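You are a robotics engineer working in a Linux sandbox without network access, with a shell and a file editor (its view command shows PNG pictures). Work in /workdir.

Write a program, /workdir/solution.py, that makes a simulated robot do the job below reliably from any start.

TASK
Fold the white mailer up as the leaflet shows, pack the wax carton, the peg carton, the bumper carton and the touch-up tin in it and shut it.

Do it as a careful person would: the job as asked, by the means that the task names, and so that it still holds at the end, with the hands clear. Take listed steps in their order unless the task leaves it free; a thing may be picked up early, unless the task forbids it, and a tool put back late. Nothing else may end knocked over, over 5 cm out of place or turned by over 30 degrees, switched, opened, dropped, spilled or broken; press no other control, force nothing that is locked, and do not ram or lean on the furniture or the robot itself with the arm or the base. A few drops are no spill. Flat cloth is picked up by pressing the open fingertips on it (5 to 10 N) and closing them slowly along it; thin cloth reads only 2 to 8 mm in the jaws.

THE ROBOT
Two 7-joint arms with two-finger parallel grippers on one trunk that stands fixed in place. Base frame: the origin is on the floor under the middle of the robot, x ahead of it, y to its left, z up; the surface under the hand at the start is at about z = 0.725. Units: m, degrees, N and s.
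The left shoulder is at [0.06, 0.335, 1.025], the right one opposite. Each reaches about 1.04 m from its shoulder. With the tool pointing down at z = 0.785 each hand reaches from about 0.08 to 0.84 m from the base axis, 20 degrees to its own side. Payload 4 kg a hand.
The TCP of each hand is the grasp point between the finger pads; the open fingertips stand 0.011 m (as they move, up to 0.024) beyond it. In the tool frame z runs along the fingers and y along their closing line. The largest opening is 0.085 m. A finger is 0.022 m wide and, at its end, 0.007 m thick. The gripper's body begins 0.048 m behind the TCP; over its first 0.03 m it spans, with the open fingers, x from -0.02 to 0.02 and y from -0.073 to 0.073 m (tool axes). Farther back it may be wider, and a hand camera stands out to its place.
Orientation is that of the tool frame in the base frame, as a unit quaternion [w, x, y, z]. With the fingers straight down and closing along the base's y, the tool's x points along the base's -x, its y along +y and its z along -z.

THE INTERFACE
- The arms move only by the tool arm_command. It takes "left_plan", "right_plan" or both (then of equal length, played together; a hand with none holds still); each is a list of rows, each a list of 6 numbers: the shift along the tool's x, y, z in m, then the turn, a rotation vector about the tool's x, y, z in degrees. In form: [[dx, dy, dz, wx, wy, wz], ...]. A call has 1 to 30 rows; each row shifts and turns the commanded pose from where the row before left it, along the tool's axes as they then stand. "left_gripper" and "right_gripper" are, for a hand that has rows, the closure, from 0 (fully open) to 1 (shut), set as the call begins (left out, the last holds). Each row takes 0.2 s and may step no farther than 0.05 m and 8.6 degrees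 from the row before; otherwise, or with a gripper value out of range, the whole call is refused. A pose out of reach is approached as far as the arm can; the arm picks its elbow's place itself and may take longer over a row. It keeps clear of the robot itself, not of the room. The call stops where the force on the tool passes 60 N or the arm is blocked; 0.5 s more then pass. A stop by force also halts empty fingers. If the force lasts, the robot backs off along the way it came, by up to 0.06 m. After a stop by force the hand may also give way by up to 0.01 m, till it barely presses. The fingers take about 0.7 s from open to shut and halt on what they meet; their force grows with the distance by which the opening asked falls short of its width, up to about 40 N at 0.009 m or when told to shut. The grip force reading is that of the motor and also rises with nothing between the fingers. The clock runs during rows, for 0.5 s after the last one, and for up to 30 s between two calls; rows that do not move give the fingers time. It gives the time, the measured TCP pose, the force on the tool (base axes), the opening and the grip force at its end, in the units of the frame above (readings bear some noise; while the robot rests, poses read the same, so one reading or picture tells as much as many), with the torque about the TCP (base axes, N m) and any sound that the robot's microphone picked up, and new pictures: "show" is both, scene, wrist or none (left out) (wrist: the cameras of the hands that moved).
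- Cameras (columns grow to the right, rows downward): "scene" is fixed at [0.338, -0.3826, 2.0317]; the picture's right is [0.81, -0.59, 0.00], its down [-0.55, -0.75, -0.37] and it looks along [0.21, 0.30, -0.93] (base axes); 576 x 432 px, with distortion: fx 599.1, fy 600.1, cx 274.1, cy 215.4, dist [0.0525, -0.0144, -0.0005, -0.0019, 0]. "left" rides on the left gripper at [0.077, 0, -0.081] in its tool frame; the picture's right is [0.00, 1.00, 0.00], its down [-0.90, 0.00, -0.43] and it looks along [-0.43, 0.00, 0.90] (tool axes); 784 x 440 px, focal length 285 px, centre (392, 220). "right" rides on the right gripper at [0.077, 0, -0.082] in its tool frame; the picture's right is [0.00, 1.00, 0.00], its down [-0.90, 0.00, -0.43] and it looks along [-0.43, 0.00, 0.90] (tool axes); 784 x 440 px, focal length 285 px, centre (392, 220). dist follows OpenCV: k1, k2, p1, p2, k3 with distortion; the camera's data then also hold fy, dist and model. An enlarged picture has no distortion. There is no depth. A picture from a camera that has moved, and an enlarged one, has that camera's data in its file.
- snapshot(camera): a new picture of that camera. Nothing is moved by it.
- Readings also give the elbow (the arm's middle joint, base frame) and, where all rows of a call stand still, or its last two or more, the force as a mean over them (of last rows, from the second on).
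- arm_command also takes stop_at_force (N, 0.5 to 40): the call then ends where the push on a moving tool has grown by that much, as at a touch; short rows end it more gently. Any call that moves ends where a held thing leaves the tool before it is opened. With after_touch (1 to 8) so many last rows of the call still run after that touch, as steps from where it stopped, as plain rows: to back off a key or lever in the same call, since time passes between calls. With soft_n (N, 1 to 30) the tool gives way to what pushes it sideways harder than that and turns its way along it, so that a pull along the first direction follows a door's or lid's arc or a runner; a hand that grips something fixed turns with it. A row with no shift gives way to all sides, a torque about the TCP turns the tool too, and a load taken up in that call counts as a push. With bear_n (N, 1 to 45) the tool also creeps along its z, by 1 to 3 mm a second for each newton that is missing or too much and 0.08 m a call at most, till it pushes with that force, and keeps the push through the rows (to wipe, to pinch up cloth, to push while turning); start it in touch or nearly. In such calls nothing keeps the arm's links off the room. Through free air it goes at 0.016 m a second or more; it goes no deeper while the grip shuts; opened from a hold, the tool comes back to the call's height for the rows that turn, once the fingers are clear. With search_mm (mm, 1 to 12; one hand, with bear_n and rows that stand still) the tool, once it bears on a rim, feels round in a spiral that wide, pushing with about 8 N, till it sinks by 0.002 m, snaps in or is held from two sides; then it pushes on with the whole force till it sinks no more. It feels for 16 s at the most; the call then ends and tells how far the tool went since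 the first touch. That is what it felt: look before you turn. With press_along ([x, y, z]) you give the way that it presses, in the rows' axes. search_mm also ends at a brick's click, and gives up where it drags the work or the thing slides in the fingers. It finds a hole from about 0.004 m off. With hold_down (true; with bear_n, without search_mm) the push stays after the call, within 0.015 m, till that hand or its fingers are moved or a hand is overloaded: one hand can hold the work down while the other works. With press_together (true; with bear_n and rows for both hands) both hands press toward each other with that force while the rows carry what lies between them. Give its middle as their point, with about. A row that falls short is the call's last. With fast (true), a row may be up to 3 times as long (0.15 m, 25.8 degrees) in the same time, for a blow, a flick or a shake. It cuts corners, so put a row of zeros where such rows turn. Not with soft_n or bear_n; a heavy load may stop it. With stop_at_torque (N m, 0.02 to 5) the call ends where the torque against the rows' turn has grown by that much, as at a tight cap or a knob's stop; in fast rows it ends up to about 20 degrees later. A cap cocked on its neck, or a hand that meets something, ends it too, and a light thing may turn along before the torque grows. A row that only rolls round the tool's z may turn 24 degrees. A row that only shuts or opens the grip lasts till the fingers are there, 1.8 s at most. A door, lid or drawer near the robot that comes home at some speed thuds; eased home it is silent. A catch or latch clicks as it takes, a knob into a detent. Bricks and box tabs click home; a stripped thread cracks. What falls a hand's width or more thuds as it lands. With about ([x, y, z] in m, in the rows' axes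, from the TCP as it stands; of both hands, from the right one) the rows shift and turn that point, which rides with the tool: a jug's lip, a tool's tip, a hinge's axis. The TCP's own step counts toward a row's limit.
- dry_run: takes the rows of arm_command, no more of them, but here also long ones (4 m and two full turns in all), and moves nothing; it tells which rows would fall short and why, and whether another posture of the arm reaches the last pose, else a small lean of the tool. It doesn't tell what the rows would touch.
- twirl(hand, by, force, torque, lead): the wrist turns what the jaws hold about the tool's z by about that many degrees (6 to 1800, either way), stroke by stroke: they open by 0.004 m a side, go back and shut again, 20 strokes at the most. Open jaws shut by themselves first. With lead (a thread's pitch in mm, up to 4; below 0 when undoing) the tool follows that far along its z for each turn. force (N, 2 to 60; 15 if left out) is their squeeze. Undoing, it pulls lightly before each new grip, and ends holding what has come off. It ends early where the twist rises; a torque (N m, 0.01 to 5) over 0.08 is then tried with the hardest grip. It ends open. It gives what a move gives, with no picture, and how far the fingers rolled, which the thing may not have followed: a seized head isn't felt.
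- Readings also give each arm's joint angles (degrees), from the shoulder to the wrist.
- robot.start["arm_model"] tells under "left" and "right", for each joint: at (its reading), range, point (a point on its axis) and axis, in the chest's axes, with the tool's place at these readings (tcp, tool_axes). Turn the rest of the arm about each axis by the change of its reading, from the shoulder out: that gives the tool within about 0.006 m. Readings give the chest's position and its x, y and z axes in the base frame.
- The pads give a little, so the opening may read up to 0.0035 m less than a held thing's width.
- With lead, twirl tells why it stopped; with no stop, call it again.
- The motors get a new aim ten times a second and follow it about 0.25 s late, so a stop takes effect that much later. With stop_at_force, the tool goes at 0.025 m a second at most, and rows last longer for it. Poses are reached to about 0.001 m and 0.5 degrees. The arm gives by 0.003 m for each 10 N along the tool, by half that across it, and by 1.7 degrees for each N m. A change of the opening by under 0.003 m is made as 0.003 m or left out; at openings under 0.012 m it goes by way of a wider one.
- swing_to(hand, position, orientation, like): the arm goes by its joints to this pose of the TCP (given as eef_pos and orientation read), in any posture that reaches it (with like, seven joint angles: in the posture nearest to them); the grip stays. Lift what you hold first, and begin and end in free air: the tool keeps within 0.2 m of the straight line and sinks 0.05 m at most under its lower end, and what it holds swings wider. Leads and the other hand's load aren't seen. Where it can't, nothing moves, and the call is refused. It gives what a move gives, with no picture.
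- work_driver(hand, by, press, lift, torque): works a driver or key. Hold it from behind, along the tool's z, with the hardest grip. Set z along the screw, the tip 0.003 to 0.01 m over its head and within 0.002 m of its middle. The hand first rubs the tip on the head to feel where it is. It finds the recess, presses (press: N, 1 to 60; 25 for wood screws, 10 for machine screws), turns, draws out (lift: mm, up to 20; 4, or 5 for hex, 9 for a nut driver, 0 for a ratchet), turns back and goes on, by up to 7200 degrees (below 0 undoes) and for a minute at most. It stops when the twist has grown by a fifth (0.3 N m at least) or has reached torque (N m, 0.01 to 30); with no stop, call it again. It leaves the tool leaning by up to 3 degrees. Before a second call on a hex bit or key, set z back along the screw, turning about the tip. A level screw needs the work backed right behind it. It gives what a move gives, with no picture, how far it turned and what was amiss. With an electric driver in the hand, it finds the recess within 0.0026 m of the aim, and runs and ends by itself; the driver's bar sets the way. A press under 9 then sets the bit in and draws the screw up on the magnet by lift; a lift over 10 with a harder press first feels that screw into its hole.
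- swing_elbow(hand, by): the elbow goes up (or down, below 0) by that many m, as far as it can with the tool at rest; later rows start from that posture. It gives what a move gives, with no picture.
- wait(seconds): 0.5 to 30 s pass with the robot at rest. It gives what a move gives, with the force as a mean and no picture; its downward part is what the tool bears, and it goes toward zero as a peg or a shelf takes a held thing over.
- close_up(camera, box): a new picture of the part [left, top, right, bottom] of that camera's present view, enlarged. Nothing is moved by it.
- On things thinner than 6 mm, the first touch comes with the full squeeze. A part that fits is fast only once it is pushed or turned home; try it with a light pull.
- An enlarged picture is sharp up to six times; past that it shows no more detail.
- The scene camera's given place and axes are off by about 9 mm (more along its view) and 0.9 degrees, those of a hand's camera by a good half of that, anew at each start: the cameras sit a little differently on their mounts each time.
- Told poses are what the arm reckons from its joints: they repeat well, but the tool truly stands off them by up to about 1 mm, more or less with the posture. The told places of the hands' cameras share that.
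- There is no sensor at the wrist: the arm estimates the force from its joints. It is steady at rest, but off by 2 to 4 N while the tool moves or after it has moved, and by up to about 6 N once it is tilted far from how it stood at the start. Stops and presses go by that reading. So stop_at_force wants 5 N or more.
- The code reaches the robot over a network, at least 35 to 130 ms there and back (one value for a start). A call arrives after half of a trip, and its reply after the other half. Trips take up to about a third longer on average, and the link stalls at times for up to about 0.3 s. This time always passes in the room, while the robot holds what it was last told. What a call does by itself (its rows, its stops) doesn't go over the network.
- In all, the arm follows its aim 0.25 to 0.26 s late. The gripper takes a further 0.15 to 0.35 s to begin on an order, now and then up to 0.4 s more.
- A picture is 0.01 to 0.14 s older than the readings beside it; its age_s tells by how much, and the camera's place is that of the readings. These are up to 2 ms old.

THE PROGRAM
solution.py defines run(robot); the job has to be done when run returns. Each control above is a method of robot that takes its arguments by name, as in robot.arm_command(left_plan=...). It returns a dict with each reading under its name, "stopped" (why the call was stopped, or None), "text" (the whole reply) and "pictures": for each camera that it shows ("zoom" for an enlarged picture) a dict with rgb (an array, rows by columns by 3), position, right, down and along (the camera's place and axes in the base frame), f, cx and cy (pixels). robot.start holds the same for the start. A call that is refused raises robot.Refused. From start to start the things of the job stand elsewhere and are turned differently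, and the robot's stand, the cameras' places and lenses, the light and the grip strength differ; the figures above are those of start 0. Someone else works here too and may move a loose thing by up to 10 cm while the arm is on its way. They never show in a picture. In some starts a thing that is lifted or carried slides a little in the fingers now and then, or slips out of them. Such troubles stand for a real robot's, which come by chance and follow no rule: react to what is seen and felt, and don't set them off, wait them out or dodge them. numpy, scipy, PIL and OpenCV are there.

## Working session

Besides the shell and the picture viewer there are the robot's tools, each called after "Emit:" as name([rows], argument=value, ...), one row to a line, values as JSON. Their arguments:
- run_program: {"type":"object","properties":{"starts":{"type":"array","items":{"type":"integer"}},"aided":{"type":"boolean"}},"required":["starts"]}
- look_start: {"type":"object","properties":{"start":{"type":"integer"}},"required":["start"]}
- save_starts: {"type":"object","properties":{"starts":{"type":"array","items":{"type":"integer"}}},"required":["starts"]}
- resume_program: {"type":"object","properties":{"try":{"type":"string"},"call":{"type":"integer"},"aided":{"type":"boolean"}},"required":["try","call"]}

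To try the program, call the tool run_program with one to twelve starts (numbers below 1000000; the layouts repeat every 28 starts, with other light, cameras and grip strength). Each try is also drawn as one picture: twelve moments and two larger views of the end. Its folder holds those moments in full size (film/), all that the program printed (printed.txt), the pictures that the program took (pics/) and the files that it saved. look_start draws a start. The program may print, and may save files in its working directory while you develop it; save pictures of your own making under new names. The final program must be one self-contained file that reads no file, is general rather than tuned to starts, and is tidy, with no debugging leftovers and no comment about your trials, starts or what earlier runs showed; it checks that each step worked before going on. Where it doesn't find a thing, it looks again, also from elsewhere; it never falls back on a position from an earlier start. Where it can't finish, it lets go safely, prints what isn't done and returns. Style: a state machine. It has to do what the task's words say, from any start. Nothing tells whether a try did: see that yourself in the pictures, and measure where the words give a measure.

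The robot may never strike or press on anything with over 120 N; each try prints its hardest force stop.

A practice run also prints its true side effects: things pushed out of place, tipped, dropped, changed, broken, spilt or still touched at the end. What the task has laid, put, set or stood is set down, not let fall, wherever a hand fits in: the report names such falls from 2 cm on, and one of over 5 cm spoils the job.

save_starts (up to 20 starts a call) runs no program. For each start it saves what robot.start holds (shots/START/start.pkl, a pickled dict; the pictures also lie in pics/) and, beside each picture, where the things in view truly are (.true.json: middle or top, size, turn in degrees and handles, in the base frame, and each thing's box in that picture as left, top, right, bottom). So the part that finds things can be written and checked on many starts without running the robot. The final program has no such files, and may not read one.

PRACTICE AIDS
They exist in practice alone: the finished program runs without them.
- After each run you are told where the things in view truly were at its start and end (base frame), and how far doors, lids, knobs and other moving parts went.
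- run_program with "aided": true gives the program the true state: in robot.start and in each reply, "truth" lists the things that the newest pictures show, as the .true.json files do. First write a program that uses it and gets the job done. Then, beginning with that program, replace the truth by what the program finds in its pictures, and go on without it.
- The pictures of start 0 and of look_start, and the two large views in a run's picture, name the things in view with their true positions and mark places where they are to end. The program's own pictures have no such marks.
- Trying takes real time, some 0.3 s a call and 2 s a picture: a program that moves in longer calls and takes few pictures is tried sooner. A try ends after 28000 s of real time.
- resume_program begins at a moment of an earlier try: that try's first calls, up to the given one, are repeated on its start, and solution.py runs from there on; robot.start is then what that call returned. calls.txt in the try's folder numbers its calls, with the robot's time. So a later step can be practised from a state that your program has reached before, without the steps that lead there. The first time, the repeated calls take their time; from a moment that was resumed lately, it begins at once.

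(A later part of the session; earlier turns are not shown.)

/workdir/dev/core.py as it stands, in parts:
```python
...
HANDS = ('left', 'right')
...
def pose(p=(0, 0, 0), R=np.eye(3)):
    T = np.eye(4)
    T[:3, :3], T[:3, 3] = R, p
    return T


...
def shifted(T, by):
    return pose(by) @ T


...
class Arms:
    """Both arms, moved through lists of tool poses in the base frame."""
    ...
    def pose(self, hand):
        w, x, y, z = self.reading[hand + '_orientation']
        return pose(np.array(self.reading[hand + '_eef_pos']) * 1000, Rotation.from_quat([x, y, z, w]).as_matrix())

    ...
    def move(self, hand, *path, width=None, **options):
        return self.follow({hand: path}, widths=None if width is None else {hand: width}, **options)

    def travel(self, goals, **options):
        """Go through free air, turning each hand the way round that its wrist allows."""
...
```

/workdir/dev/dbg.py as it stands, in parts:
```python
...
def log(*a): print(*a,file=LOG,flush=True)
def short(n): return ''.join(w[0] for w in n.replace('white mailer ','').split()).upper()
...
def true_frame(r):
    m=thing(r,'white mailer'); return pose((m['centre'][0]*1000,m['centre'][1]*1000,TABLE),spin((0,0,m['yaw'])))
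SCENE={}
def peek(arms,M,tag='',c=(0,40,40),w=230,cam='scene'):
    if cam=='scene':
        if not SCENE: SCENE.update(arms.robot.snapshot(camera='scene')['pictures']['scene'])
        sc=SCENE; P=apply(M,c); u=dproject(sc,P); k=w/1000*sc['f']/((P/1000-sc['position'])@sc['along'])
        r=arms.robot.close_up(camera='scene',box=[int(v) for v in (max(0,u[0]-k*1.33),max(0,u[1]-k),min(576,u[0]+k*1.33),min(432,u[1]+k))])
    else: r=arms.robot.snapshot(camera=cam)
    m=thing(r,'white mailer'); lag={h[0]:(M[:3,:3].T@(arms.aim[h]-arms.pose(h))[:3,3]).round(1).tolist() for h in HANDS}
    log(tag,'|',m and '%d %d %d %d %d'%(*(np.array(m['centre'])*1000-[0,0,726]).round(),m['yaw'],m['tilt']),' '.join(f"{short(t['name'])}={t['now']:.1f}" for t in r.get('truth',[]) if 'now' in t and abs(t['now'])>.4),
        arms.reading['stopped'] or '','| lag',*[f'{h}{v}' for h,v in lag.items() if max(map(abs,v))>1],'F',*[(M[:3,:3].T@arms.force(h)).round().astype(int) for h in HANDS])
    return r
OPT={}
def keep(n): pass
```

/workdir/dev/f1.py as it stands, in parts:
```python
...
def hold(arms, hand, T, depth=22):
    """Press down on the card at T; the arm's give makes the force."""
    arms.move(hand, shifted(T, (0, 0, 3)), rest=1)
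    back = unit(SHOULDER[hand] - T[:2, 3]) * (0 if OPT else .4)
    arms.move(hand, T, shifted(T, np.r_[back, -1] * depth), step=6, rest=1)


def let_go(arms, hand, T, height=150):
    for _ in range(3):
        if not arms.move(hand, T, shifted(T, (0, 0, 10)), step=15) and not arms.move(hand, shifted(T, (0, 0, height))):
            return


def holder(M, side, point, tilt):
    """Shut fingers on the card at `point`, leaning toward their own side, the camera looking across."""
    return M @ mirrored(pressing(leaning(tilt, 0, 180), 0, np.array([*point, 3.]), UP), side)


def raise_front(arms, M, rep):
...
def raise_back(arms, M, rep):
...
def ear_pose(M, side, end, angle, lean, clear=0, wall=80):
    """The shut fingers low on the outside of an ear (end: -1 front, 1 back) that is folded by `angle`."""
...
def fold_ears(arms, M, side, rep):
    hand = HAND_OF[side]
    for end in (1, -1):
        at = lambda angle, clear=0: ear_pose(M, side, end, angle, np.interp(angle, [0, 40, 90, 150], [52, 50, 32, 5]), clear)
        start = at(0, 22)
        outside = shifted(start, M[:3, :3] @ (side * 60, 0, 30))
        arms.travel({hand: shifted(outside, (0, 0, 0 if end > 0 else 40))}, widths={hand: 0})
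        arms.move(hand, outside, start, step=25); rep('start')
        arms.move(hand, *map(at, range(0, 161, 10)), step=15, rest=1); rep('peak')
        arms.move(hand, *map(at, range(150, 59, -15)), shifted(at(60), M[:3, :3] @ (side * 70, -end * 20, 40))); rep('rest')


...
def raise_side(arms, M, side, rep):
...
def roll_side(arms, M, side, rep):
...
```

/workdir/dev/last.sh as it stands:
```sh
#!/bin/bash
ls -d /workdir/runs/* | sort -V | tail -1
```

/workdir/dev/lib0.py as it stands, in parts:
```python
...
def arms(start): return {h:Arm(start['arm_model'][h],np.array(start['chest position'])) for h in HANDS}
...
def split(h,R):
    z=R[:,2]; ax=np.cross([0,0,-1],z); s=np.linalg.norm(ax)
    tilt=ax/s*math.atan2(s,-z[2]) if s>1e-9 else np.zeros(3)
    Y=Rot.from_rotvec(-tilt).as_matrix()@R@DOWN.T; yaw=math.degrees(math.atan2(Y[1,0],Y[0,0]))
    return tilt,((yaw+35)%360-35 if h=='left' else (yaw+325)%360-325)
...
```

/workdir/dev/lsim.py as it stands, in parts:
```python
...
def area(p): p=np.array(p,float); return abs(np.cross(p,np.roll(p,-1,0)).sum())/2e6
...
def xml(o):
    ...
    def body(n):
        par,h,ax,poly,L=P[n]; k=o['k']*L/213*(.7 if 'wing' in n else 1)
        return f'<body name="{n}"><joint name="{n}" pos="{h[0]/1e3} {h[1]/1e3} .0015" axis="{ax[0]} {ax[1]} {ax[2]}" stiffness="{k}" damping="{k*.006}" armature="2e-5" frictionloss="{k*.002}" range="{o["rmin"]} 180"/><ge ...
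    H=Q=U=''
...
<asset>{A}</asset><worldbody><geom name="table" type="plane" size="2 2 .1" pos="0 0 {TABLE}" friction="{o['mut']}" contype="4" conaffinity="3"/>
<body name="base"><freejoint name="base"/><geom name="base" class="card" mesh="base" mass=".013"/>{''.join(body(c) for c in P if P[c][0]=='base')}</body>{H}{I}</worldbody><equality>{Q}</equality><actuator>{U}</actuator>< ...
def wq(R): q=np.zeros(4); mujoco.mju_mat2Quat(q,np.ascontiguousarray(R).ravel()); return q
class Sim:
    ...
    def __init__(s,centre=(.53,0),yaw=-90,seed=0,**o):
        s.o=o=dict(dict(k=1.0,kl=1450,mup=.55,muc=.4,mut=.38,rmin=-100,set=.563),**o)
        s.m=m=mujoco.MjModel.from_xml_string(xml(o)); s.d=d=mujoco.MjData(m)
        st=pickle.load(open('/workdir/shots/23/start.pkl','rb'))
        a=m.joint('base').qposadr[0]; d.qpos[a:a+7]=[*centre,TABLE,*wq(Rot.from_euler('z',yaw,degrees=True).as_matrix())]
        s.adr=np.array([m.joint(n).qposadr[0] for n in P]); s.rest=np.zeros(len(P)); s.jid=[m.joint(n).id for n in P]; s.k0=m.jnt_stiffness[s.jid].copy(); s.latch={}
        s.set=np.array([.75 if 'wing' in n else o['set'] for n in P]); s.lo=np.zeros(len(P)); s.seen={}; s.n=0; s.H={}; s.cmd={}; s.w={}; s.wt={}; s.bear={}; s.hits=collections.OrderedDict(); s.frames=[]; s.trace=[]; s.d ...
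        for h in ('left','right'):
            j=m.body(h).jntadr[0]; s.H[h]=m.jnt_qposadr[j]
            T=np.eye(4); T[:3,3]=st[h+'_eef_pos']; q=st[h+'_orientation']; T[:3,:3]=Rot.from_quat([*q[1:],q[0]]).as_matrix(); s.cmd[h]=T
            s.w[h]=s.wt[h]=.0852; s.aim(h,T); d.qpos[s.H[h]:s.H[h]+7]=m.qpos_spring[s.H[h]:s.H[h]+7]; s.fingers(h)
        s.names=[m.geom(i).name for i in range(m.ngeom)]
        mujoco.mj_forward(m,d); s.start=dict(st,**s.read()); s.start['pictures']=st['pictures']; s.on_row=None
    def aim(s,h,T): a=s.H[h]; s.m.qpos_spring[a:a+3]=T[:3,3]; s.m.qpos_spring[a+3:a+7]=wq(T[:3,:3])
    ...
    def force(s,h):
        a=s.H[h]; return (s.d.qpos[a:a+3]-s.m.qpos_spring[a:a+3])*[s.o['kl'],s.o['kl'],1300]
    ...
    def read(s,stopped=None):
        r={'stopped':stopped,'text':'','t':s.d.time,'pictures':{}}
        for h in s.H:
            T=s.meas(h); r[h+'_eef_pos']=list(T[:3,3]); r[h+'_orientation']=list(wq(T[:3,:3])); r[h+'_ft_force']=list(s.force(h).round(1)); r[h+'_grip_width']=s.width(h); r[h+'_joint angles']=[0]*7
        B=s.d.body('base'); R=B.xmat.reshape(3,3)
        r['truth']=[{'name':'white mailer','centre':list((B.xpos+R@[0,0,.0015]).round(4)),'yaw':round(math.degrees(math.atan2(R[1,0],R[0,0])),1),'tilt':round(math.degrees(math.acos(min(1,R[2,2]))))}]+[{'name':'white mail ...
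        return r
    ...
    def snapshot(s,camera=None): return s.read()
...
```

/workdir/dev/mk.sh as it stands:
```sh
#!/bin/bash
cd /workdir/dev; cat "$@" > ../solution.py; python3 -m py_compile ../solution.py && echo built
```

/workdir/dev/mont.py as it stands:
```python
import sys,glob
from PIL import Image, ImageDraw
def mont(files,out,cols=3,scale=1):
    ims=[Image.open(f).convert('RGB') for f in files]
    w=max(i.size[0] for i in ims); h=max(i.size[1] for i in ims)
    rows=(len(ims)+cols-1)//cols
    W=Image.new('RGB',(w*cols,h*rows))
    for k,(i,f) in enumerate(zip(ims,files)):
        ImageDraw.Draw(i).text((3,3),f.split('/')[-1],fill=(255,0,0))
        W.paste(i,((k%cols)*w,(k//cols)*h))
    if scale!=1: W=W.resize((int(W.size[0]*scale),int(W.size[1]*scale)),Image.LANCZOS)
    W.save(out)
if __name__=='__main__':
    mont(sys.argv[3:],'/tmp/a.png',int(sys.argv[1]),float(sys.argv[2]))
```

Emit:
resume_program(try="021_start15", call=17, aided=true)

```text
start 15: the program ran to its end; ended at 134 s after 66 calls; force stops 0; side effects: none; picture: runs/022_start15/film.png
truly, at the start (base frame, m): white mailer middle [0.515, -0.077, 0.726], turned -93.0 degrees; wax carton middle [0.817, 0.167, 0.733], turned 60.0 degrees; white mailer inside top [0.519, -0.077, 0.728], turned -93.0 degrees; peg carton middle [0.668, 0.251, 0.735], turned 107.0 degrees; bumper carton middle [0.687, -0.329, 0.734], turned 91.0 degrees; touch-up tin middle [0.636, -0.461, 0.737], turned 106.0 degrees; white mailer right inner wall middle [0.502, -0.293, 0.726], turned to 0.0 degrees (shut 90.0, open 0.0); white mailer right wall top middle [0.505, -0.256, 0.726], turned to 0.0 degrees (shut 90.0, open 0.0); white mailer right outer wall middle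 [0.507, -0.219, 0.726], turned to 0.0 degrees (shut 90.0, open 0.0); white mailer right back ear middle [0.606, -0.217, 0.726], turned to 0.0 degrees (shut 90.0, open 0.0); white mailer right front ear middle [0.408, -0.205, 0.726], turned to 0.0 degrees (shut 90.0, open 0.0); white mailer right lid wing middle [0.708, -0.211, 0.726], turned to 0.0 degrees (shut 90.0, open 0.0); white mailer left front ear middle [0.424, 0.064, 0.726], turned to -0.0 degrees (shut 90.0, open 0.0); white mailer left outer wall middle [0.524, 0.066, 0.726], turned to 0.0 degrees (shut 90.0, open 0.0); white mailer left wall top middle [0.526, 0.103, 0.726], turned to 0.0 degrees (shut 90.0, open 0.0); white mailer left inner wall middle [0.528, 0.14, 0.726], turned to 0.0 degrees (shut 90.0, open 0.0)
truly, at the end (base frame, m): white mailer middle [0.516, -0.076, 0.727], turned -94.0 degrees; wax carton middle [0.817, 0.167, 0.733], turned 60.0 degrees; white mailer inside top [0.52, -0.076, 0.728], turned -94.0 degrees; peg carton middle [0.668, 0.251, 0.735], turned 107.0 degrees; bumper carton middle [0.687, -0.329, 0.734], turned 91.0 degrees; touch-up tin middle [0.636, -0.461, 0.737], turned 106.0 degrees; white mailer right inner wall middle [0.501, -0.292, 0.727], turned to -0.0 degrees (shut 90.0, open 0.0); white mailer right wall top middle [0.503, -0.255, 0.727], turned to -0.0 degrees (shut 90.0, open 0.0); white mailer right outer wall middle [0.506, -0.218, 0.727], turned to 0.0 degrees (shut 90.0, open 0.0); white mailer right front ear middle [0.458, -0.181, 0.768], turned to 81.2 degrees (shut 90.0, open 0.0); white mailer right back ear middle [0.576, -0.192, 0.77], turned to 76.1 degrees (shut 90.0, open 0.0); white mailer left inner wall middle [0.532, 0.14, 0.727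], turned to 0.2 degrees (shut 90.0, open 0.0); white mailer left wall top middle [0.529, 0.104, 0.727], turned to -0.2 degrees (shut 90.0, open 0.0); white mailer left front ear middle [0.443, 0.065, 0.755], turned to -9.9 degrees (shut 90.0, open 0.0); white mailer left outer wall middle [0.527, 0.066, 0.727], turned to 0.0 degrees (shut 90.0, open 0.0); white mailer right lid wing middle [0.66, -0.208, 0.83], turned to 20.0 degrees (shut 90.0, open 0.0)
truly, parts that move: white mailer right inner wall turns from 90 (shut) to 0 (open) degrees: 0 at the start, 0 to 0 on the way, -0 at the end; white mailer right wall top turns from 90 (shut) to 0 (open) degrees: 0 at the start, 0 to 0 on the way, -0 at the end; white mailer right outer wall turns from 90 (shut) to 0 (open) degrees: 0 at the start, 0 to 0 on the way, 0 at the end; white mailer right back ear turns from 90 (shut) to 0 (open) degrees: 0 at the start, -1.7 to 148.7 on the way, 76.1 at the end; white mailer right front ear turns from 90 (shut) to 0 (open) degrees: 0 at the start, -27.5 to 157.1 on the way, 81.2 at the end; white mailer right lid wing turns from 90 (shut) to 0 (open) degrees: 0 at the start, 0 to 88.6 on the way, 20 at the end; white mailer left front ear turns from 90 (shut) to 0 (open) degrees: -0 at the start, -27.5 to -0 on the way, -9.9 at the end; white mailer left outer wall turns from 90 (shut) to 0 (open) degrees: 0 at the start, 0 to 1.3 on the way, 0 at the end
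```

```bash
cd /workdir; d=$(dev/last.sh); cut -c1-200 $d/log.txt | sed 's/LFE=-9.9//; s/RFE=-9.9//'; python3 dev/mont.py 4 0.6 $(ls $d/pics/*zoom.png | tail -22 | sed -n '4p;6,8p;12,15p;17,19p;22p')
```

```text
held | 517 -76 1 -94 0   | lag l[-3.4, -7.2, -21.3] F [ 2  5 21] [-1  0 -1]
edge | 517 -76 1 -94 0 RLW=12.5  | lag l[-3.3, -7.2, -21.3] r[-5.8, -0.7, 0.3] F [ 2  4 22] [5 3 2]
88 | 517 -76 1 -94 0 RLW=88.6  | lag l[-2.3, -6.9, -21.4] F [ 1  3 22] [3 2 2]
rest | 517 -76 1 -94 0 RLW=44.7  | lag l[-2.3, -6.9, -21.4] F [ 1  2 23] [-2  4  0]
at wing | 517 -76 0 -94 0 RLW=44.7  FW=75.7  | lag l[-3.9, -6.4, -21.3] F [ 1  3 36] [-2  2  2]
shut 3.0 | 517 -76 0 -94 0 RLW=54.7  FW=75.7  | lag l[-3.9, -6.4, -21.3] F [ 1  3 36] [-1  4  1]
45 | 516 -76 0 -94 0 RLW=38.0  FW=75.6 BW=42.0 L=3.3  | lag l[-4.1, -6.3, -21.3] r[-0.1, -1.0, 2.0] F [ 1  3 36] [ 0  8 -2]
99 | 516 -76 0 -94 0 RLW=13.0  FW=75.6 BW=95.6  | lag l[-4.1, -6.2, -21.3] r[0.5, 0.1, -1.3] F [ 1  3 36] [2 5 5]
45 | 516 -76 0 -94 0 RLW=30.2  FW=75.6 BW=38.1 L=0.5  | lag l[-4.1, -6.2, -21.3] r[-1.3, 0.0, 0.2] F [ 1  2 36] [1 3 2]
held | 516 -76 1 -94 0 RLW=30.2  L=0.5 BW=38.0  | lag l[-1.8, -7.3, -21.3] r[-1.1, 0.2, 0.1] F [ 0  3 39] [1 3 1]
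shut 3.3 | 516 -76 3 -94 1 RLW=24.5 LOW=1.3  L=5.6 BW=38.3  | lag l[-1.8, -7.3, -21.3] r[-5.3, -2.1, -0.7] F [ 0  3 39] [5 4 4]
130 | 516 -76 1 -94 0 RLW=6.4    | lag l[-1.8, -7.3, -21.3] r[-6.9, -1.2, -1.9] F [-1  4 39] [12  1 10]
peak | 516 -76 0 -94 0 RLW=4.9  LBE=-1.7  RBE=-1.7  | lag l[-1.8, -7.3, -21.3] r[-7.0, -0.3, -5.4] F [ 0  4 38] [14 -2 17]
back | 517 -76 1 -94 0 RLW=11.4  LBE=-1.3 RBE=-1.3 L=1.7  | lag l[-1.7, -7.3, -21.3] r[-6.2, -2.4, -0.5] F [-1  3 38] [9 2 6]
rest | 517 -76 1 -94 0 RLW=19.9  LBE=-1.3 RBE=-1.3  | lag l[-1.6, -7.3, -21.3] r[1.8, -0.4, 0.8] F [ 0  3 39] [2 4 0]
M | 517 -76 1 -94 0 RLW=19.9  LBE=-1.3 RBE=-1.3  | lag l[-1.6, -7.3, -21.3] r[1.8, -0.4, 0.8] F [ 0  3 39] [2 4 0]
start | 517 -76 1 -94 0 RBE=-1.3 RLW=19.9  LBE=-1.3  | lag l[-1.7, -7.3, -21.3] r[-0.5, 0.4, 1.6] F [ 0  4 39] [1 4 1]
peak | 517 -76 1 -94 0 RBE=148.6 BW=46.2  LBE=-1.3 FW=75.6  | lag l[-1.6, -7.3, -21.3] r[-0.4, 0.1, 1.1] F [ 0  4 39] [ 0  0 -2]
rest | 517 -76 0 -94 0  RBE=76.2 LBE=-1.3   | lag l[-1.7, -7.3, -21.3] r[1.0, -0.3, 1.1] F [ 0  4 39] [1 2 0]
start | 517 -76 0 -94 0   LBE=-1.3 FW=75.6  | lag l[-1.7, -7.3, -21.3] r[0.4, 0.2, 1.7] F [-1  4 39] [1 4 2]
peak | 517 -76 0 -94 0 RFE=157.1 FW=71.5 RBE=76.2  LBE=-1.3  | lag l[-1.7, -7.3, -21.3] r[0.2, -0.0, 1.2] F [-1  4 39] [1 3 0]
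rest | 517 -76 0 -94 0 RFE=81.2  LBE=-1.3 RBE=76.2  | lag l[-1.7, -7.3, -21.3] r[1.0, 0.4, 1.9] F [ 0  4 39] [-1  2  3]
```

View /tmp/a.png

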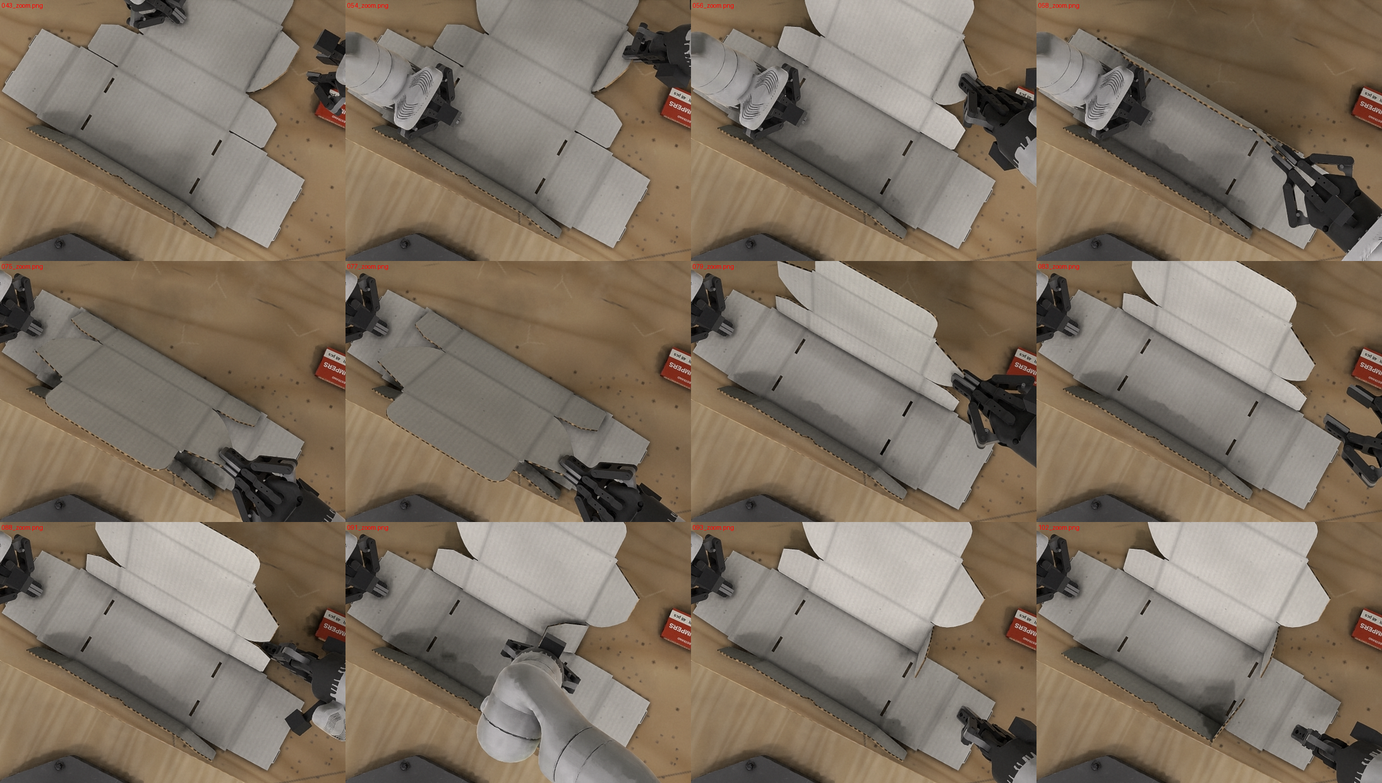

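```bash
cd /workdir; d=$(dev/last.sh); ls $d $d/pics | tail -12 | tr '\n' ' '; cat $d/pics/$(ls $d/pics | grep zoom.json | tail -1) | head -c 600; cd dev; python3 - <<'E'
s=open('dbg.py').read()
s=s.replace("    log(tag,'|',m and","""    A={short(t['name']):t['now'] for t in r.get('truth',[]) if 'now' in t}
    for t in r.get('truth',[]):
        for key,n,sg in (('back ear','bw',1),('front ear','fw',-1),('lid wing','lid',1)):
            if key in t['name']:
                a=M[:3,:3].T@np.array(t['axis'])*(1 if 'left' in t['name'] else -1); A[n]=math.degrees(math.atan2(sg*a[2],a[1]))
    WAS.update(ch:={k:v for k,v in A.items() if abs(v-WAS.get(k,0))>.9})
    log(tag,'|',m and""").replace("""' '.join(f"{short(t['name'])}={t['now']:.1f}" for t in r.get('truth',[]) if 'now' in t and abs(t['now'])>.4)""","""' '.join(f"{k}={v:.0f}" for k,v in ch.items())""")
s=s.replace("SCENE={}","SCENE={}; WAS={}").replace(".round(1).tolist() for h in HANDS}",".round().astype(int).tolist() for h in HANDS}").replace("max(map(abs,v))>1]","1<max(map(abs,v))<15]").replace(",'F',*[(M[:3,:3].T@arms.force(h)).round().astype(int) for h in HANDS])",",*[f'F{h[0]}{(M[:3,:3].T@arms.force(h)).round().astype(int).tolist()}' for h in HANDS if np.linalg.norm(arms.force(h))>6])")
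open('dbg.py','w').write(s)
s=open('lsim.py').read()
s=s.replace(".75 if 'wing' in n else o['set']","o['set']").replace("area(poly)*.45","area(poly)*.6").replace('mass=".013"','mass=".017"')
open('lsim.py','w').write(s)
E
grep -n "" ../runs/022_start15/calls.txt | tail -32 | cut -d: -f2 | tr '\n' ';'
```

```text
088_zoom.json 088_zoom.png 091_zoom.json 091_zoom.png 093_zoom.json 093_zoom.png 097_zoom.json 097_zoom.png 099_zoom.json 099_zoom.png 102_zoom.json 102_zoom.png {"position": [0.4844, -0.2141, 1.7671], "right": [0.4485, -0.8938, 0.0], "down": [-0.8746, -0.4389, -0.2061], "along": [0.1842, 0.0924, -0.9785], "f": 1074.4, "cx": 365.7, "cy": 121.5, "age_s": 0.08}52 87.3 s arm_command;53 88.7 s arm_command;54 90.5 s arm_command;55 90.5 s close_up;56 93.0 s arm_command;57 93.0 s close_up;58 96.0 s arm_command;59 96.1 s close_up;60 97.7 s arm_command;61 97.8 s close_up;62 100.8 s arm_command;63 100.9 s close_up;64 103.3 s arm_command;65 105.1 s arm_command;66 105.1 s close_up;67 105.2 s close_up;68 110.0 s arm_command;69 111.4 s arm_command;70 111.5 s close_up;71 115.9 s arm_command;72 116.0 s close_up;73 119.5 s arm_command;74 119.6 s close_up;75 120.9 s arm_command;76 123.2 s arm_command;77 123.3 s close_up;78 127.7 s arm_command;79 127.8 s close_up;80 131.1 s arm_command;81 131.2 s close_up;82 132.4 s arm_command;83 134.0 s arm_command;
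```

```bash
cd /workdir/dev; cat >> dbg.py <<'E'
import json
AIMS=open('aims.txt','w'); RESUME={}
_follow,_init=Arms.follow,Arms.__init__
def _f(self,*a,**k):
    r=_follow(self,*a,**k); print(json.dumps([self.reading['t'],{h:T.round(6).tolist() for h,T in self.aim.items()}]),file=AIMS,flush=True); return r
def _i(self,robot):
    _init(self,robot); self.aim.update({h:np.array(T) for h,T in RESUME.items()})
Arms.follow,Arms.__init__=_f,_i
E
cat > res.py <<'E'
"""res.py RUN CALL -> r.py with the aims at that call"""
import sys,json,glob
d=glob.glob(f'/workdir/runs/{int(sys.argv[1]):03d}_*')[0]; n=int(sys.argv[2])
t=[float(l.split()[1]) for l in open(d+'/calls.txt') if l.split()[0]==str(n)][0]
A=[json.loads(l) for l in open(d+'/aims.txt')]; a=[x for x in A if x[0]<=t+.06][-1]
open('/workdir/dev/r.py','w').write(f'RESUME={a[1]}\n'); print(d,t,a[0])
E
cat > x2.py <<'E'
def run(robot):
    arms = Arms(robot); M = true_frame(robot.snapshot(camera='scene'))
    rep = lambda t: peek(arms, M, t, c=(110, 70, 40), w=130)
    rep('begin')
    side=end=1; hand='right'
    at = lambda angle, clear=0: ear_pose(M, side, end, angle, np.interp(angle, [0, 40, 90, 150], [52, 50, 32, 5]), clear)
    start = at(0, 22); outside = shifted(start, M[:3, :3] @ (side * 60, 0, 30))
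    arms.travel({hand: outside}, widths={hand: 0}); rep('outside')
    arms.move(hand, start, step=25); rep('start')
    for a in range(0,161,20):
        arms.move(hand, at(max(0,a-10)), at(a), step=15, rest=1); rep(f'{a}')
    for a in (130,100,70):
        arms.move(hand, at(a+15), at(a), step=15, rest=1); rep(f'{a}')
    arms.move(hand, shifted(at(60), M[:3, :3] @ (side * 70, -end * 20, 40))); rep('rest')
E
./mk.sh core.py dbg.py f1.py x2.py
```

```text
built
```

Emit:
resume_program(try="022_start15", call=65, aided=true)

```text
start 15: the program ran to its end; ended at 129 s after 33 calls; force stops 0; side effects: kit box left inner is still touched; picture: runs/023_start15/film.png
truly, at the start (base frame, m): white mailer middle [0.515, -0.077, 0.726], turned -93.0 degrees; wax carton middle [0.817, 0.167, 0.733], turned 60.0 degrees; white mailer inside top [0.519, -0.077, 0.728], turned -93.0 degrees; peg carton middle [0.668, 0.251, 0.735], turned 107.0 degrees; bumper carton middle [0.687, -0.329, 0.734], turned 91.0 degrees; touch-up tin middle [0.636, -0.461, 0.737], turned 106.0 degrees; white mailer right inner wall middle [0.502, -0.293, 0.726], turned to 0.0 degrees (shut 90.0, open 0.0); white mailer right wall top middle [0.505, -0.256, 0.726], turned to 0.0 degrees (shut 90.0, open 0.0); white mailer right outer wall middle [0.507, -0.219, 0.726], turned to 0.0 degrees (shut 90.0, open 0.0); white mailer right back ear middle [0.606, -0.217, 0.726], turned to 0.0 degrees (shut 90.0, open 0.0); white mailer right front ear middle [0.408, -0.205, 0.726], turned to 0.0 degrees (shut 90.0, open 0.0); white mailer right lid wing middle [0.708, -0.211, 0.726], turned to 0.0 degrees (shut 90.0, open 0.0); white mailer left front ear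 middle [0.424, 0.064, 0.726], turned to -0.0 degrees (shut 90.0, open 0.0); white mailer left outer wall middle [0.524, 0.066, 0.726], turned to 0.0 degrees (shut 90.0, open 0.0); white mailer left wall top middle [0.526, 0.103, 0.726], turned to 0.0 degrees (shut 90.0, open 0.0); white mailer left inner wall middle [0.528, 0.14, 0.726], turned to 0.0 degrees (shut 90.0, open 0.0)
truly, at the end (base frame, m): white mailer middle [0.517, -0.076, 0.726], turned -94.0 degrees; wax carton middle [0.817, 0.167, 0.733], turned 60.0 degrees; white mailer inside top [0.521, -0.076, 0.728], turned -94.0 degrees; peg carton middle [0.668, 0.251, 0.735], turned 107.0 degrees; bumper carton middle [0.687, -0.329, 0.734], turned 91.0 degrees; touch-up tin middle [0.636, -0.461, 0.737], turned 106.0 degrees; white mailer left inner wall middle [0.533, 0.14, 0.726], turned to 0.2 degrees (shut 90.0, open 0.0); white mailer left wall top middle [0.53, 0.104, 0.726], turned to -0.2 degrees (shut 90.0, open 0.0); white mailer right inner wall middle [0.5, -0.292, 0.727], turned to -0.0 degrees (shut 90.0, open 0.0); white mailer right wall top middle [0.503, -0.255, 0.727], turned to -0.0 degrees (shut 90.0, open 0.0); white mailer left outer wall middle [0.527, 0.066, 0.727], turned to 0.0 degrees (shut 90.0, open 0.0); white mailer right outer wall middle [0.506, -0.218, 0.727], turned to 0.0 degrees (shut 90.0, open 0.0); white mailer left front ear middle [0.447, 0.064, 0.757], turned to -9.9 degrees (shut 90.0, open 0.0); white mailer right back ear middle [0.577, -0.193, 0.77], turned to 75.9 degrees (shut 90.0, open 0.0); white mailer left back ear middle [0.616, 0.052, 0.749], turned to -1.3 degrees (shut 90.0, open 0.0); white mailer right front ear middle [0.427, -0.204,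 0.757], turned to -9.9 degrees (shut 90.0, open 0.0)
truly, parts that move: white mailer right inner wall turns from 90 (shut) to 0 (open) degrees: 0 at the start, 0 to 0 on the way, -0 at the end; white mailer right wall top turns from 90 (shut) to 0 (open) degrees: 0 at the start, 0 to 0 on the way, -0 at the end; white mailer right outer wall turns from 90 (shut) to 0 (open) degrees: 0 at the start, 0 to 0 on the way, 0 at the end; white mailer right back ear turns from 90 (shut) to 0 (open) degrees: 0 at the start, -1.7 to 148.6 on the way, 75.9 at the end; white mailer right front ear turns from 90 (shut) to 0 (open) degrees: 0 at the start, -9.9 to 0 on the way, -9.9 at the end; white mailer right lid wing turns from 90 (shut) to 0 (open) degrees: 0 at the start, 0 to 88.6 on the way, 19.9 at the end; white mailer left front ear turns from 90 (shut) to 0 (open) degrees: -0 at the start, -9.9 to -0 on the way, -9.9 at the end; white mailer left outer wall turns from 90 (shut) to 0 (open) degrees: 0 at the start, 0 to 1.3 on the way, 0 at the end
```

```bash
cd /workdir; d=$(dev/last.sh); cut -c1-200 $d/log.txt | sed 's/Fl.*\]//'; python3 dev/mont.py 5 0.5 $(ls $d/pics/*zoom.png | tail -16 | sed -n '4,13p')
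```

```text
begin | 517 -76 1 -94 0 RLW=20 LFE=-10 LBE=-1 RBE=-1 lid=65 fw=76 bw=64  | lag 
outside | 517 -76 1 -94 0   | lag 
start | 517 -76 1 -94 0   | lag 
0 | 517 -76 1 -94 0 RBE=9  | lag r[-2, 0, 1] 
20 | 517 -76 1 -94 0 RBE=20 bw=68 lid=69  | lag 
40 | 517 -76 1 -94 0 RBE=38  | lag 
60 | 517 -76 1 -94 0 RBE=57 RFE=-10  | lag 
80 | 517 -76 1 -94 0 RBE=78 bw=66  | lag 
100 | 517 -76 0 -94 0 RBE=97 bw=65  | lag 
120 | 517 -76 0 -94 0 RBE=115 BW=64 bw=64  | lag 
140 | 517 -76 0 -94 0 RBE=133 BW=58 bw=58  | lag 
160 | 517 -76 2 -94 1 RBE=148 BW=46 bw=46  | lag 
130 | 517 -76 0 -94 0 RBE=109  | lag 
100 | 517 -76 0 -94 0 RBE=76  | lag 
70 | 517 -76 0 -94 0   | lag 
rest | 517 -76 0 -94 0   | lag 
```

View /tmp/a.png

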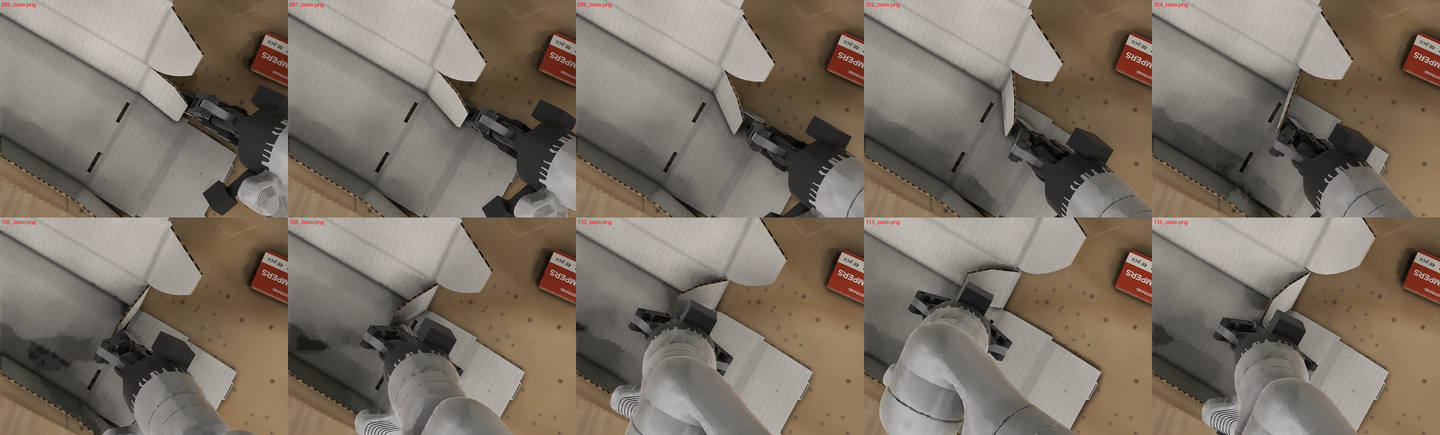

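```bash
cd /workdir/dev; sed -i 's/arms.move(hand, \*map(at, range(0, 161, 10)), step=15, rest=1); rep(.peak.)/top = 160 if end < 0 else 130\n        arms.move(hand, *map(at, range(0, top + 1, 10)), step=15, rest=1); rep("peak")/; s/range(150, 59, -15)), shifted(at(60)/range(top - 10, 59, -15)), shifted(at(60)/' f1.py
cat > x2.py <<'E'
def run(robot):
    arms = Arms(robot); M = true_frame(robot.snapshot(camera='scene'))
    rep = lambda t: peek(arms, M, t, c=(110, 10, 50), w=120)
    if OPT:
        raise_front(arms, M, lambda t: 0); M = true_frame(rep('M'))
        H = raise_back(arms, M, lambda t: 0); M = true_frame(rep('M'))
    else:
        H = holder(M, -1, (215, 0), 25); arms.aim['left'] = shifted(arms.pose('left'), M[:3, :3] @ (-1.7, -7.3, -21.3))
    fold_ears(arms, M, 1, lambda t: 0); rep('ears')
    let_go(arms, 'left', H, 110)
    H = holder(M, -1, (60, -5), 20)
    arms.travel({'left': shifted(H, (0, 0, 110))}); hold(arms, 'left', H)
    M = true_frame(rep('M')); keep('side')
    raise_side(arms, M, 1, rep)
    roll_side(arms, M, 1, rep)
    let_go(arms, 'left', H)
E
python3 lrun.py "draw=dict(az=-75,el=20,c=(110,10,70),span=360,size=(270,220)),cols=6,centre=(.53,0)" core.py dbg.py f1.py x2.py | cut -c1-330; ./mk.sh core.py dbg.py f1.py x2.py
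```

```text
M | 534 1 0 -91.7   | l:pad>FW=11 LOW>LFE=11 ROW>RFE=11 LFE>base=51 RFE>base=51
M | 527 8 0 -92.7  FW=76 BW=64 L=1(-12) RLW=25 | l:pad>lid=15 r:pad>RLW=60 l:coupler>lid=2 l:pad>LIW=15 LBE>base=8 RBE>base=8 LOW>LBE=5 ROW>RBE=5
ears | 528 9 0 -92.6  FW=76(64) RFE=84 RBE=67 RLW=45 | l:pad>LIW=14 r:pad>RBE=2 r:back>RBE=3 r:box>RLW=2 r:pad>RFE=1 r:back>RFE=2 r:coupler>RFE=2 r:spring>RFE=2
M | 528 9 0 -92.6  FW=76 BW=65 RFE=84 RBE=67 RLW=46 | l:pad>LIW=12
edge | 527 9 0 -92.8  ROW=4 RWT=3 RIW=3 | r:pad>RIW=5
90 | 527 10 0 -92.7  BW=61 RFE=87 RBE=85 ROW=80 RWT=10 RIW=9 | r:pad>RIW=3 ROW>RBE=1
150 | 528 10 0 -92.4  BW=65 RFE=97 RBE=102 ROW=92 RWT=32 RIW=26 | ROW>RBE=1 r:pad>RIW=2 RIW>RBE=3 ROW>RFE=1 ROW>FW=4 RWT>RFE=1
200 | 529 12 0 -91.6  FW=74 BW=68 RFE=102 RBE=110 ROW=93 RWT=17 RIW=75 | ROW>FW=13 RIW>RBE=108 r:pad>RIW=16 RWT>RFE=1 ROW>BW=7 ROW>RFE=2 RIW>RFE=1
rest | 529 12 0 -91.3  FW=76 BW=65 RFE=84 RBE=67 ROW=45 RIW=37 | ROW>FW=7 ROW>RFE=3 ROW>BW=5 RIW>RBE=87 r:pad>RIW=12 RWT>RFE=0 ROW>RBE=0
72 | 530 12 0 -90.7  RBE=82 ROW=75 RWT=29 RIW=60 | r:back>RIW=0 r:pad>RIW=6 ROW>RBE=1 RIW>RBE=3
100 | 531 12 0 -90.3  RBE=93 ROW=80 RWT=28(21) RIW=63 | ROW>RBE=1 RIW>RBE=48 r:pad>RIW=14 r:pad>RWT=6
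130 w53.1 | 532 13 0 -89.9  RBE=92(83) ROW=79 RWT=26 RIW=67(56) | RIW>RBE=30 r:pad>RWT=1 r:pad>RIW=4 ROW>RBE=1 r:back>RIW=9
150 w46.2 | 532 13 0 -89.7  RWT=24 RIW=71 | RIW>RBE=45 r:back>RIW=16 r:pad>RIW=4
170 w38.4 | 532 12 0 -89.8  BW=69 RBE=84 ROW=73 RIW=74 | RIW>RBE=56 r:back>RIW=23 r:pad>RIW=3
180 w34.5 | 532 12 0 -89.8  RBE=82 ROW=71 RWT=25 | RIW>RBE=53 r:back>RIW=23 ROW>RBE=3 r:pad>RIW=2
shut w28.2  | 532 12 0 -89.8  RWT=28 | ROW>RBE=3 RIW>RBE=43 r:back>RIW=22
open | 532 12 0 -89.7  BW=74 RFE=87 RBE=102 ROW=80 RWT=30 RIW=70 | RIW>RBE=33 r:back>RIW=20 r:pad>RWT=7 RIW>RFE=1 ROW>RFE=0
out | 532 12 0 -89.6  BW=65 RFE=84 RBE=67 ROW=45 RWT=16 RIW=37 | RIW>RBE=11 r:pad>RWT=4 r:back>RIW=4 ROW>RBE=0 r:pad>RIW=0
sim 140 real 22
built
```

View /tmp/a.png

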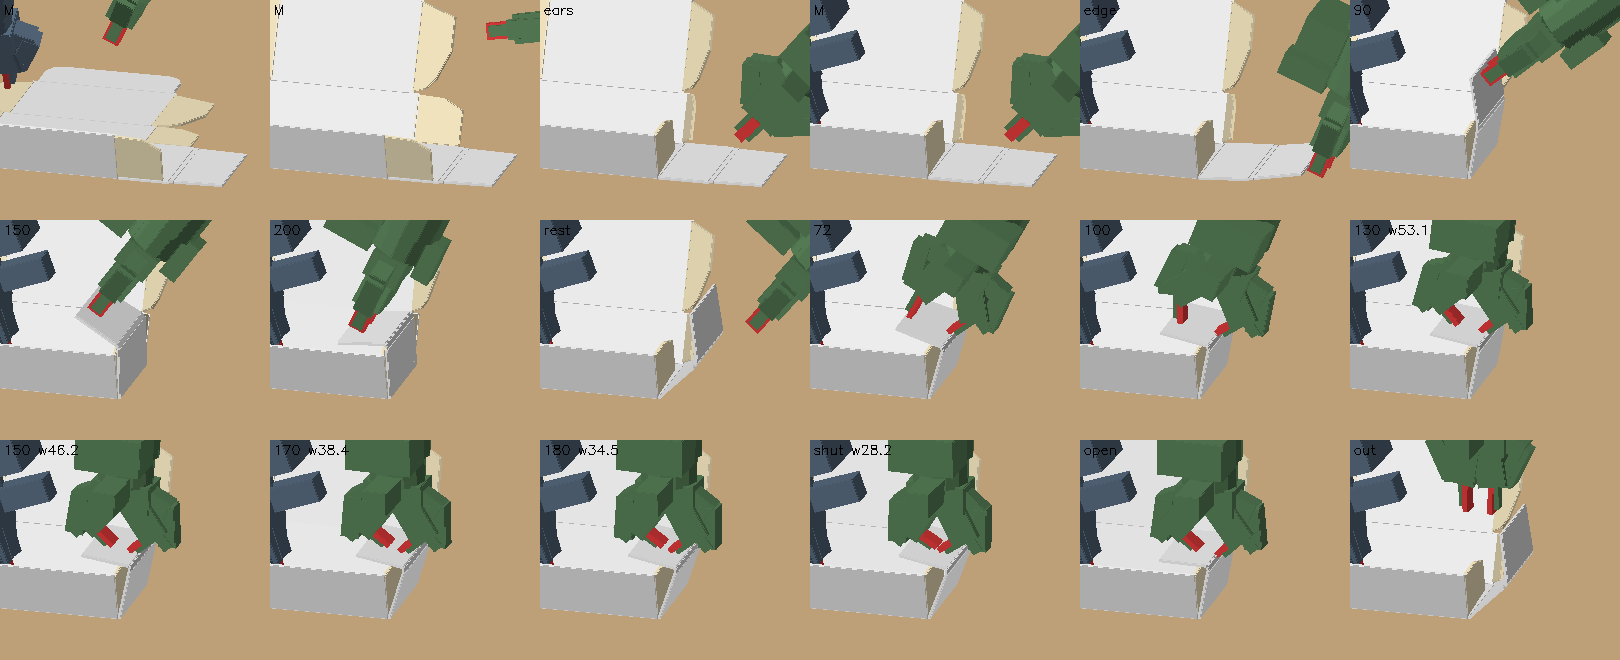

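Emit:
resume_program(try="022_start15", call=65, aided=true)

```text
start 15: the program ran to its end; ended at 191 s after 57 calls; force stops 0; side effects: none; picture: runs/024_start15/film.png
truly, at the start (base frame, m): white mailer middle [0.515, -0.077, 0.726], turned -93.0 degrees; wax carton middle [0.817, 0.167, 0.733], turned 60.0 degrees; white mailer inside top [0.519, -0.077, 0.728], turned -93.0 degrees; peg carton middle [0.668, 0.251, 0.735], turned 107.0 degrees; bumper carton middle [0.687, -0.329, 0.734], turned 91.0 degrees; touch-up tin middle [0.636, -0.461, 0.737], turned 106.0 degrees; white mailer right inner wall middle [0.502, -0.293, 0.726], turned to 0.0 degrees (shut 90.0, open 0.0); white mailer right wall top middle [0.505, -0.256, 0.726], turned to 0.0 degrees (shut 90.0, open 0.0); white mailer right outer wall middle [0.507, -0.219, 0.726], turned to 0.0 degrees (shut 90.0, open 0.0); white mailer right back ear middle [0.606, -0.217, 0.726], turned to 0.0 degrees (shut 90.0, open 0.0); white mailer right front ear middle [0.408, -0.205, 0.726], turned to 0.0 degrees (shut 90.0, open 0.0); white mailer right lid wing middle [0.708, -0.211, 0.726], turned to 0.0 degrees (shut 90.0, open 0.0); white mailer left front ear middle [0.424, 0.064, 0.726], turned to -0.0 degrees (shut 90.0, open 0.0); white mailer left outer wall middle [0.524, 0.066, 0.726], turned to 0.0 degrees (shut 90.0, open 0.0); white mailer left wall top middle [0.526, 0.103, 0.726], turned to 0.0 degrees (shut 90.0, open 0.0); white mailer left inner wall middle [0.528, 0.14, 0.726], turned to 0.0 degrees (shut 90.0, open 0.0)
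truly, at the end (base frame, m): white mailer middle [0.518, -0.067, 0.726], turned -94.0 degrees; wax carton middle [0.817, 0.167, 0.733], turned 60.0 degrees; white mailer inside top [0.522, -0.067, 0.728], turned -94.0 degrees; peg carton middle [0.668, 0.251, 0.735], turned 107.0 degrees; bumper carton middle [0.687, -0.329, 0.734], turned 91.0 degrees; touch-up tin middle [0.636, -0.461, 0.737], turned 106.0 degrees; white mailer right inner wall middle [0.507, -0.211, 0.819], turned to 48.1 degrees (shut 90.0, open 0.0); white mailer right wall top middle [0.507, -0.218, 0.784], turned to 3.4 degrees (shut 90.0, open 0.0); white mailer right lid wing middle [0.63, -0.197, 0.849], turned to 20.0 degrees (shut 90.0, open 0.0); white mailer right front ear middle [0.456, -0.173, 0.769], turned to 80.2 degrees (shut 90.0, open 0.0); white mailer right back ear middle [0.566, -0.187, 0.769], turned to 68.6 degrees (shut 90.0, open 0.0); white mailer right outer wall middle [0.508, -0.195, 0.754], turned to 53.3 degrees (shut 90.0, open 0.0); white mailer lid middle [0.647, -0.077, 0.844], turned to 0.3 degrees (shut 90.0, open 0.0); white mailer left lid wing middle [0.656, 0.045, 0.845], turned to 0.1 degrees (shut 90.0, open 0.0); white mailer tuck flap middle [0.691, -0.08, 0.928], turned to 0.0 degrees (shut 90.0, open 0.0); white mailer back wall middle [0.6, -0.073, 0.757], turned to 61.9 degrees (shut 90.0, open 0.0)
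truly, parts that move: white mailer right inner wall turns from 90 (shut) to 0 (open) degrees: 0 at the start, 0 to 84.1 on the way, 48.1 at the end; white mailer right wall top turns from 90 (shut) to 0 (open) degrees: 0 at the start, 0 to 15.2 on the way, 3.4 at the end; white mailer right outer wall turns from 90 (shut) to 0 (open) degrees: 0 at the start, 0 to 105.8 on the way, 53.3 at the end; white mailer right back ear turns from 90 (shut) to 0 (open) degrees: 0 at the start, -1.3 to 124.5 on the way, 68.6 at the end; white mailer right front ear turns from 90 (shut) to 0 (open) degrees: 0 at the start, -9.9 to 156.1 on the way, 80.2 at the end; white mailer right lid wing turns from 90 (shut) to 0 (open) degrees: 0 at the start, 0 to 20 on the way, 20 at the end; white mailer left front ear turns from 90 (shut) to 0 (open) degrees: -0 at the start, -9.9 to -0 on the way, -9.2 at the end; white mailer left outer wall turns from 90 (shut) to 0 (open) degrees: 0 at the start, 0 to 0.1 on the way, 0.1 at the end
```

```bash
cd /workdir; d=$(dev/last.sh); cut -c1-200 $d/log.txt | sed 's/Fl\[[^]]*\]//'; python3 dev/mont.py 5 0.5 $(ls $d/pics/*zoom.png | tail -14 | sed -n '2,9p;11p;14p')
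```

```text
ears | 517 -76 0 -94 0 LFE=-10 RFE=80 LBE=-1 RBE=64 fw=69 bw=56  | lag r[-2, 1, 1] 
M | 517 -76 0 -94 0 FW=69 BW=56  | lag 
edge | 517 -76 0 -94 0 RIW=1 RWT=1 ROW=4  | lag r[-4, 1, 0] 
90 | 517 -76 0 -94 0 RIW=6 RWT=7 ROW=84 RFE=87  | lag 
150 | 517 -76 0 -94 0 RIW=34 RWT=15 ROW=98 RFE=114 RBE=107 FW=68  | lag  Fr[1, 3, 6]
200 | 517 -76 0 -94 0 RIW=62 RWT=8 ROW=106 RBE=122 RFE=142 FW=65 BW=59 bw=59 fw=65  | lag  Fr[0, -4, 46]
rest | 517 -75 0 -94 0 RIW=38 RWT=6 ROW=84 RFE=87 RBE=86 BW=57 bw=57 stopped in row 5 (right hand): the held thing left the tool; the commanded pose is now the measured one | lag
72 | 517 -74 0 -94 0 RIW=49 ROW=97 RFE=105 RBE=102  | lag r[0, 0, -3] Fr[3, 2, 7]
100 | 517 -74 0 -94 0 RWT=11 RIW=63 ROW=90 RFE=90 RBE=96 BW=58  | lag r[1, -1, -3] Fr[0, 4, 11]
130 w44.4 | 517 -73 0 -94 0 RWT=6 RIW=70 ROW=97 RFE=105 RBE=105 BW=60 bw=60  | lag r[2, -1, -5] Fr[0, 0, 13]
150 w35.5 | 517 -73 0 -94 0 RWT=3 RIW=77  | lag r[5, -1, -12] Fr[-4, -1, 25]
170 w34.0 | 517 -73 0 -94 0 RIW=80 RFE=104 BW=61  | lag Fr[-6, -2, 32]
180 w34.0 | 517 -74 1 -94 0 RWT=4 ROW=95 RFE=102 FW=64 bw=61  | lag Fr[-9, -3, 32]
shut w34.4  | 517 -74 0 -94 0 RIW=84 ROW=92 RFE=97 RBE=102 BW=62  | lag Fr[-4, -3, 31]
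open | 517 -73 0 -94 0 RWT=7 RIW=73 ROW=93 RBE=99 stopped in row 2 (right hand): the held thing left the tool; the commanded pose is now the measured one | lag
out | 518 -67 0 -94 0 RIW=48 RWT=3 RLW=20 RFE=80 lid=62  | lag r[0, 0, 2]
```

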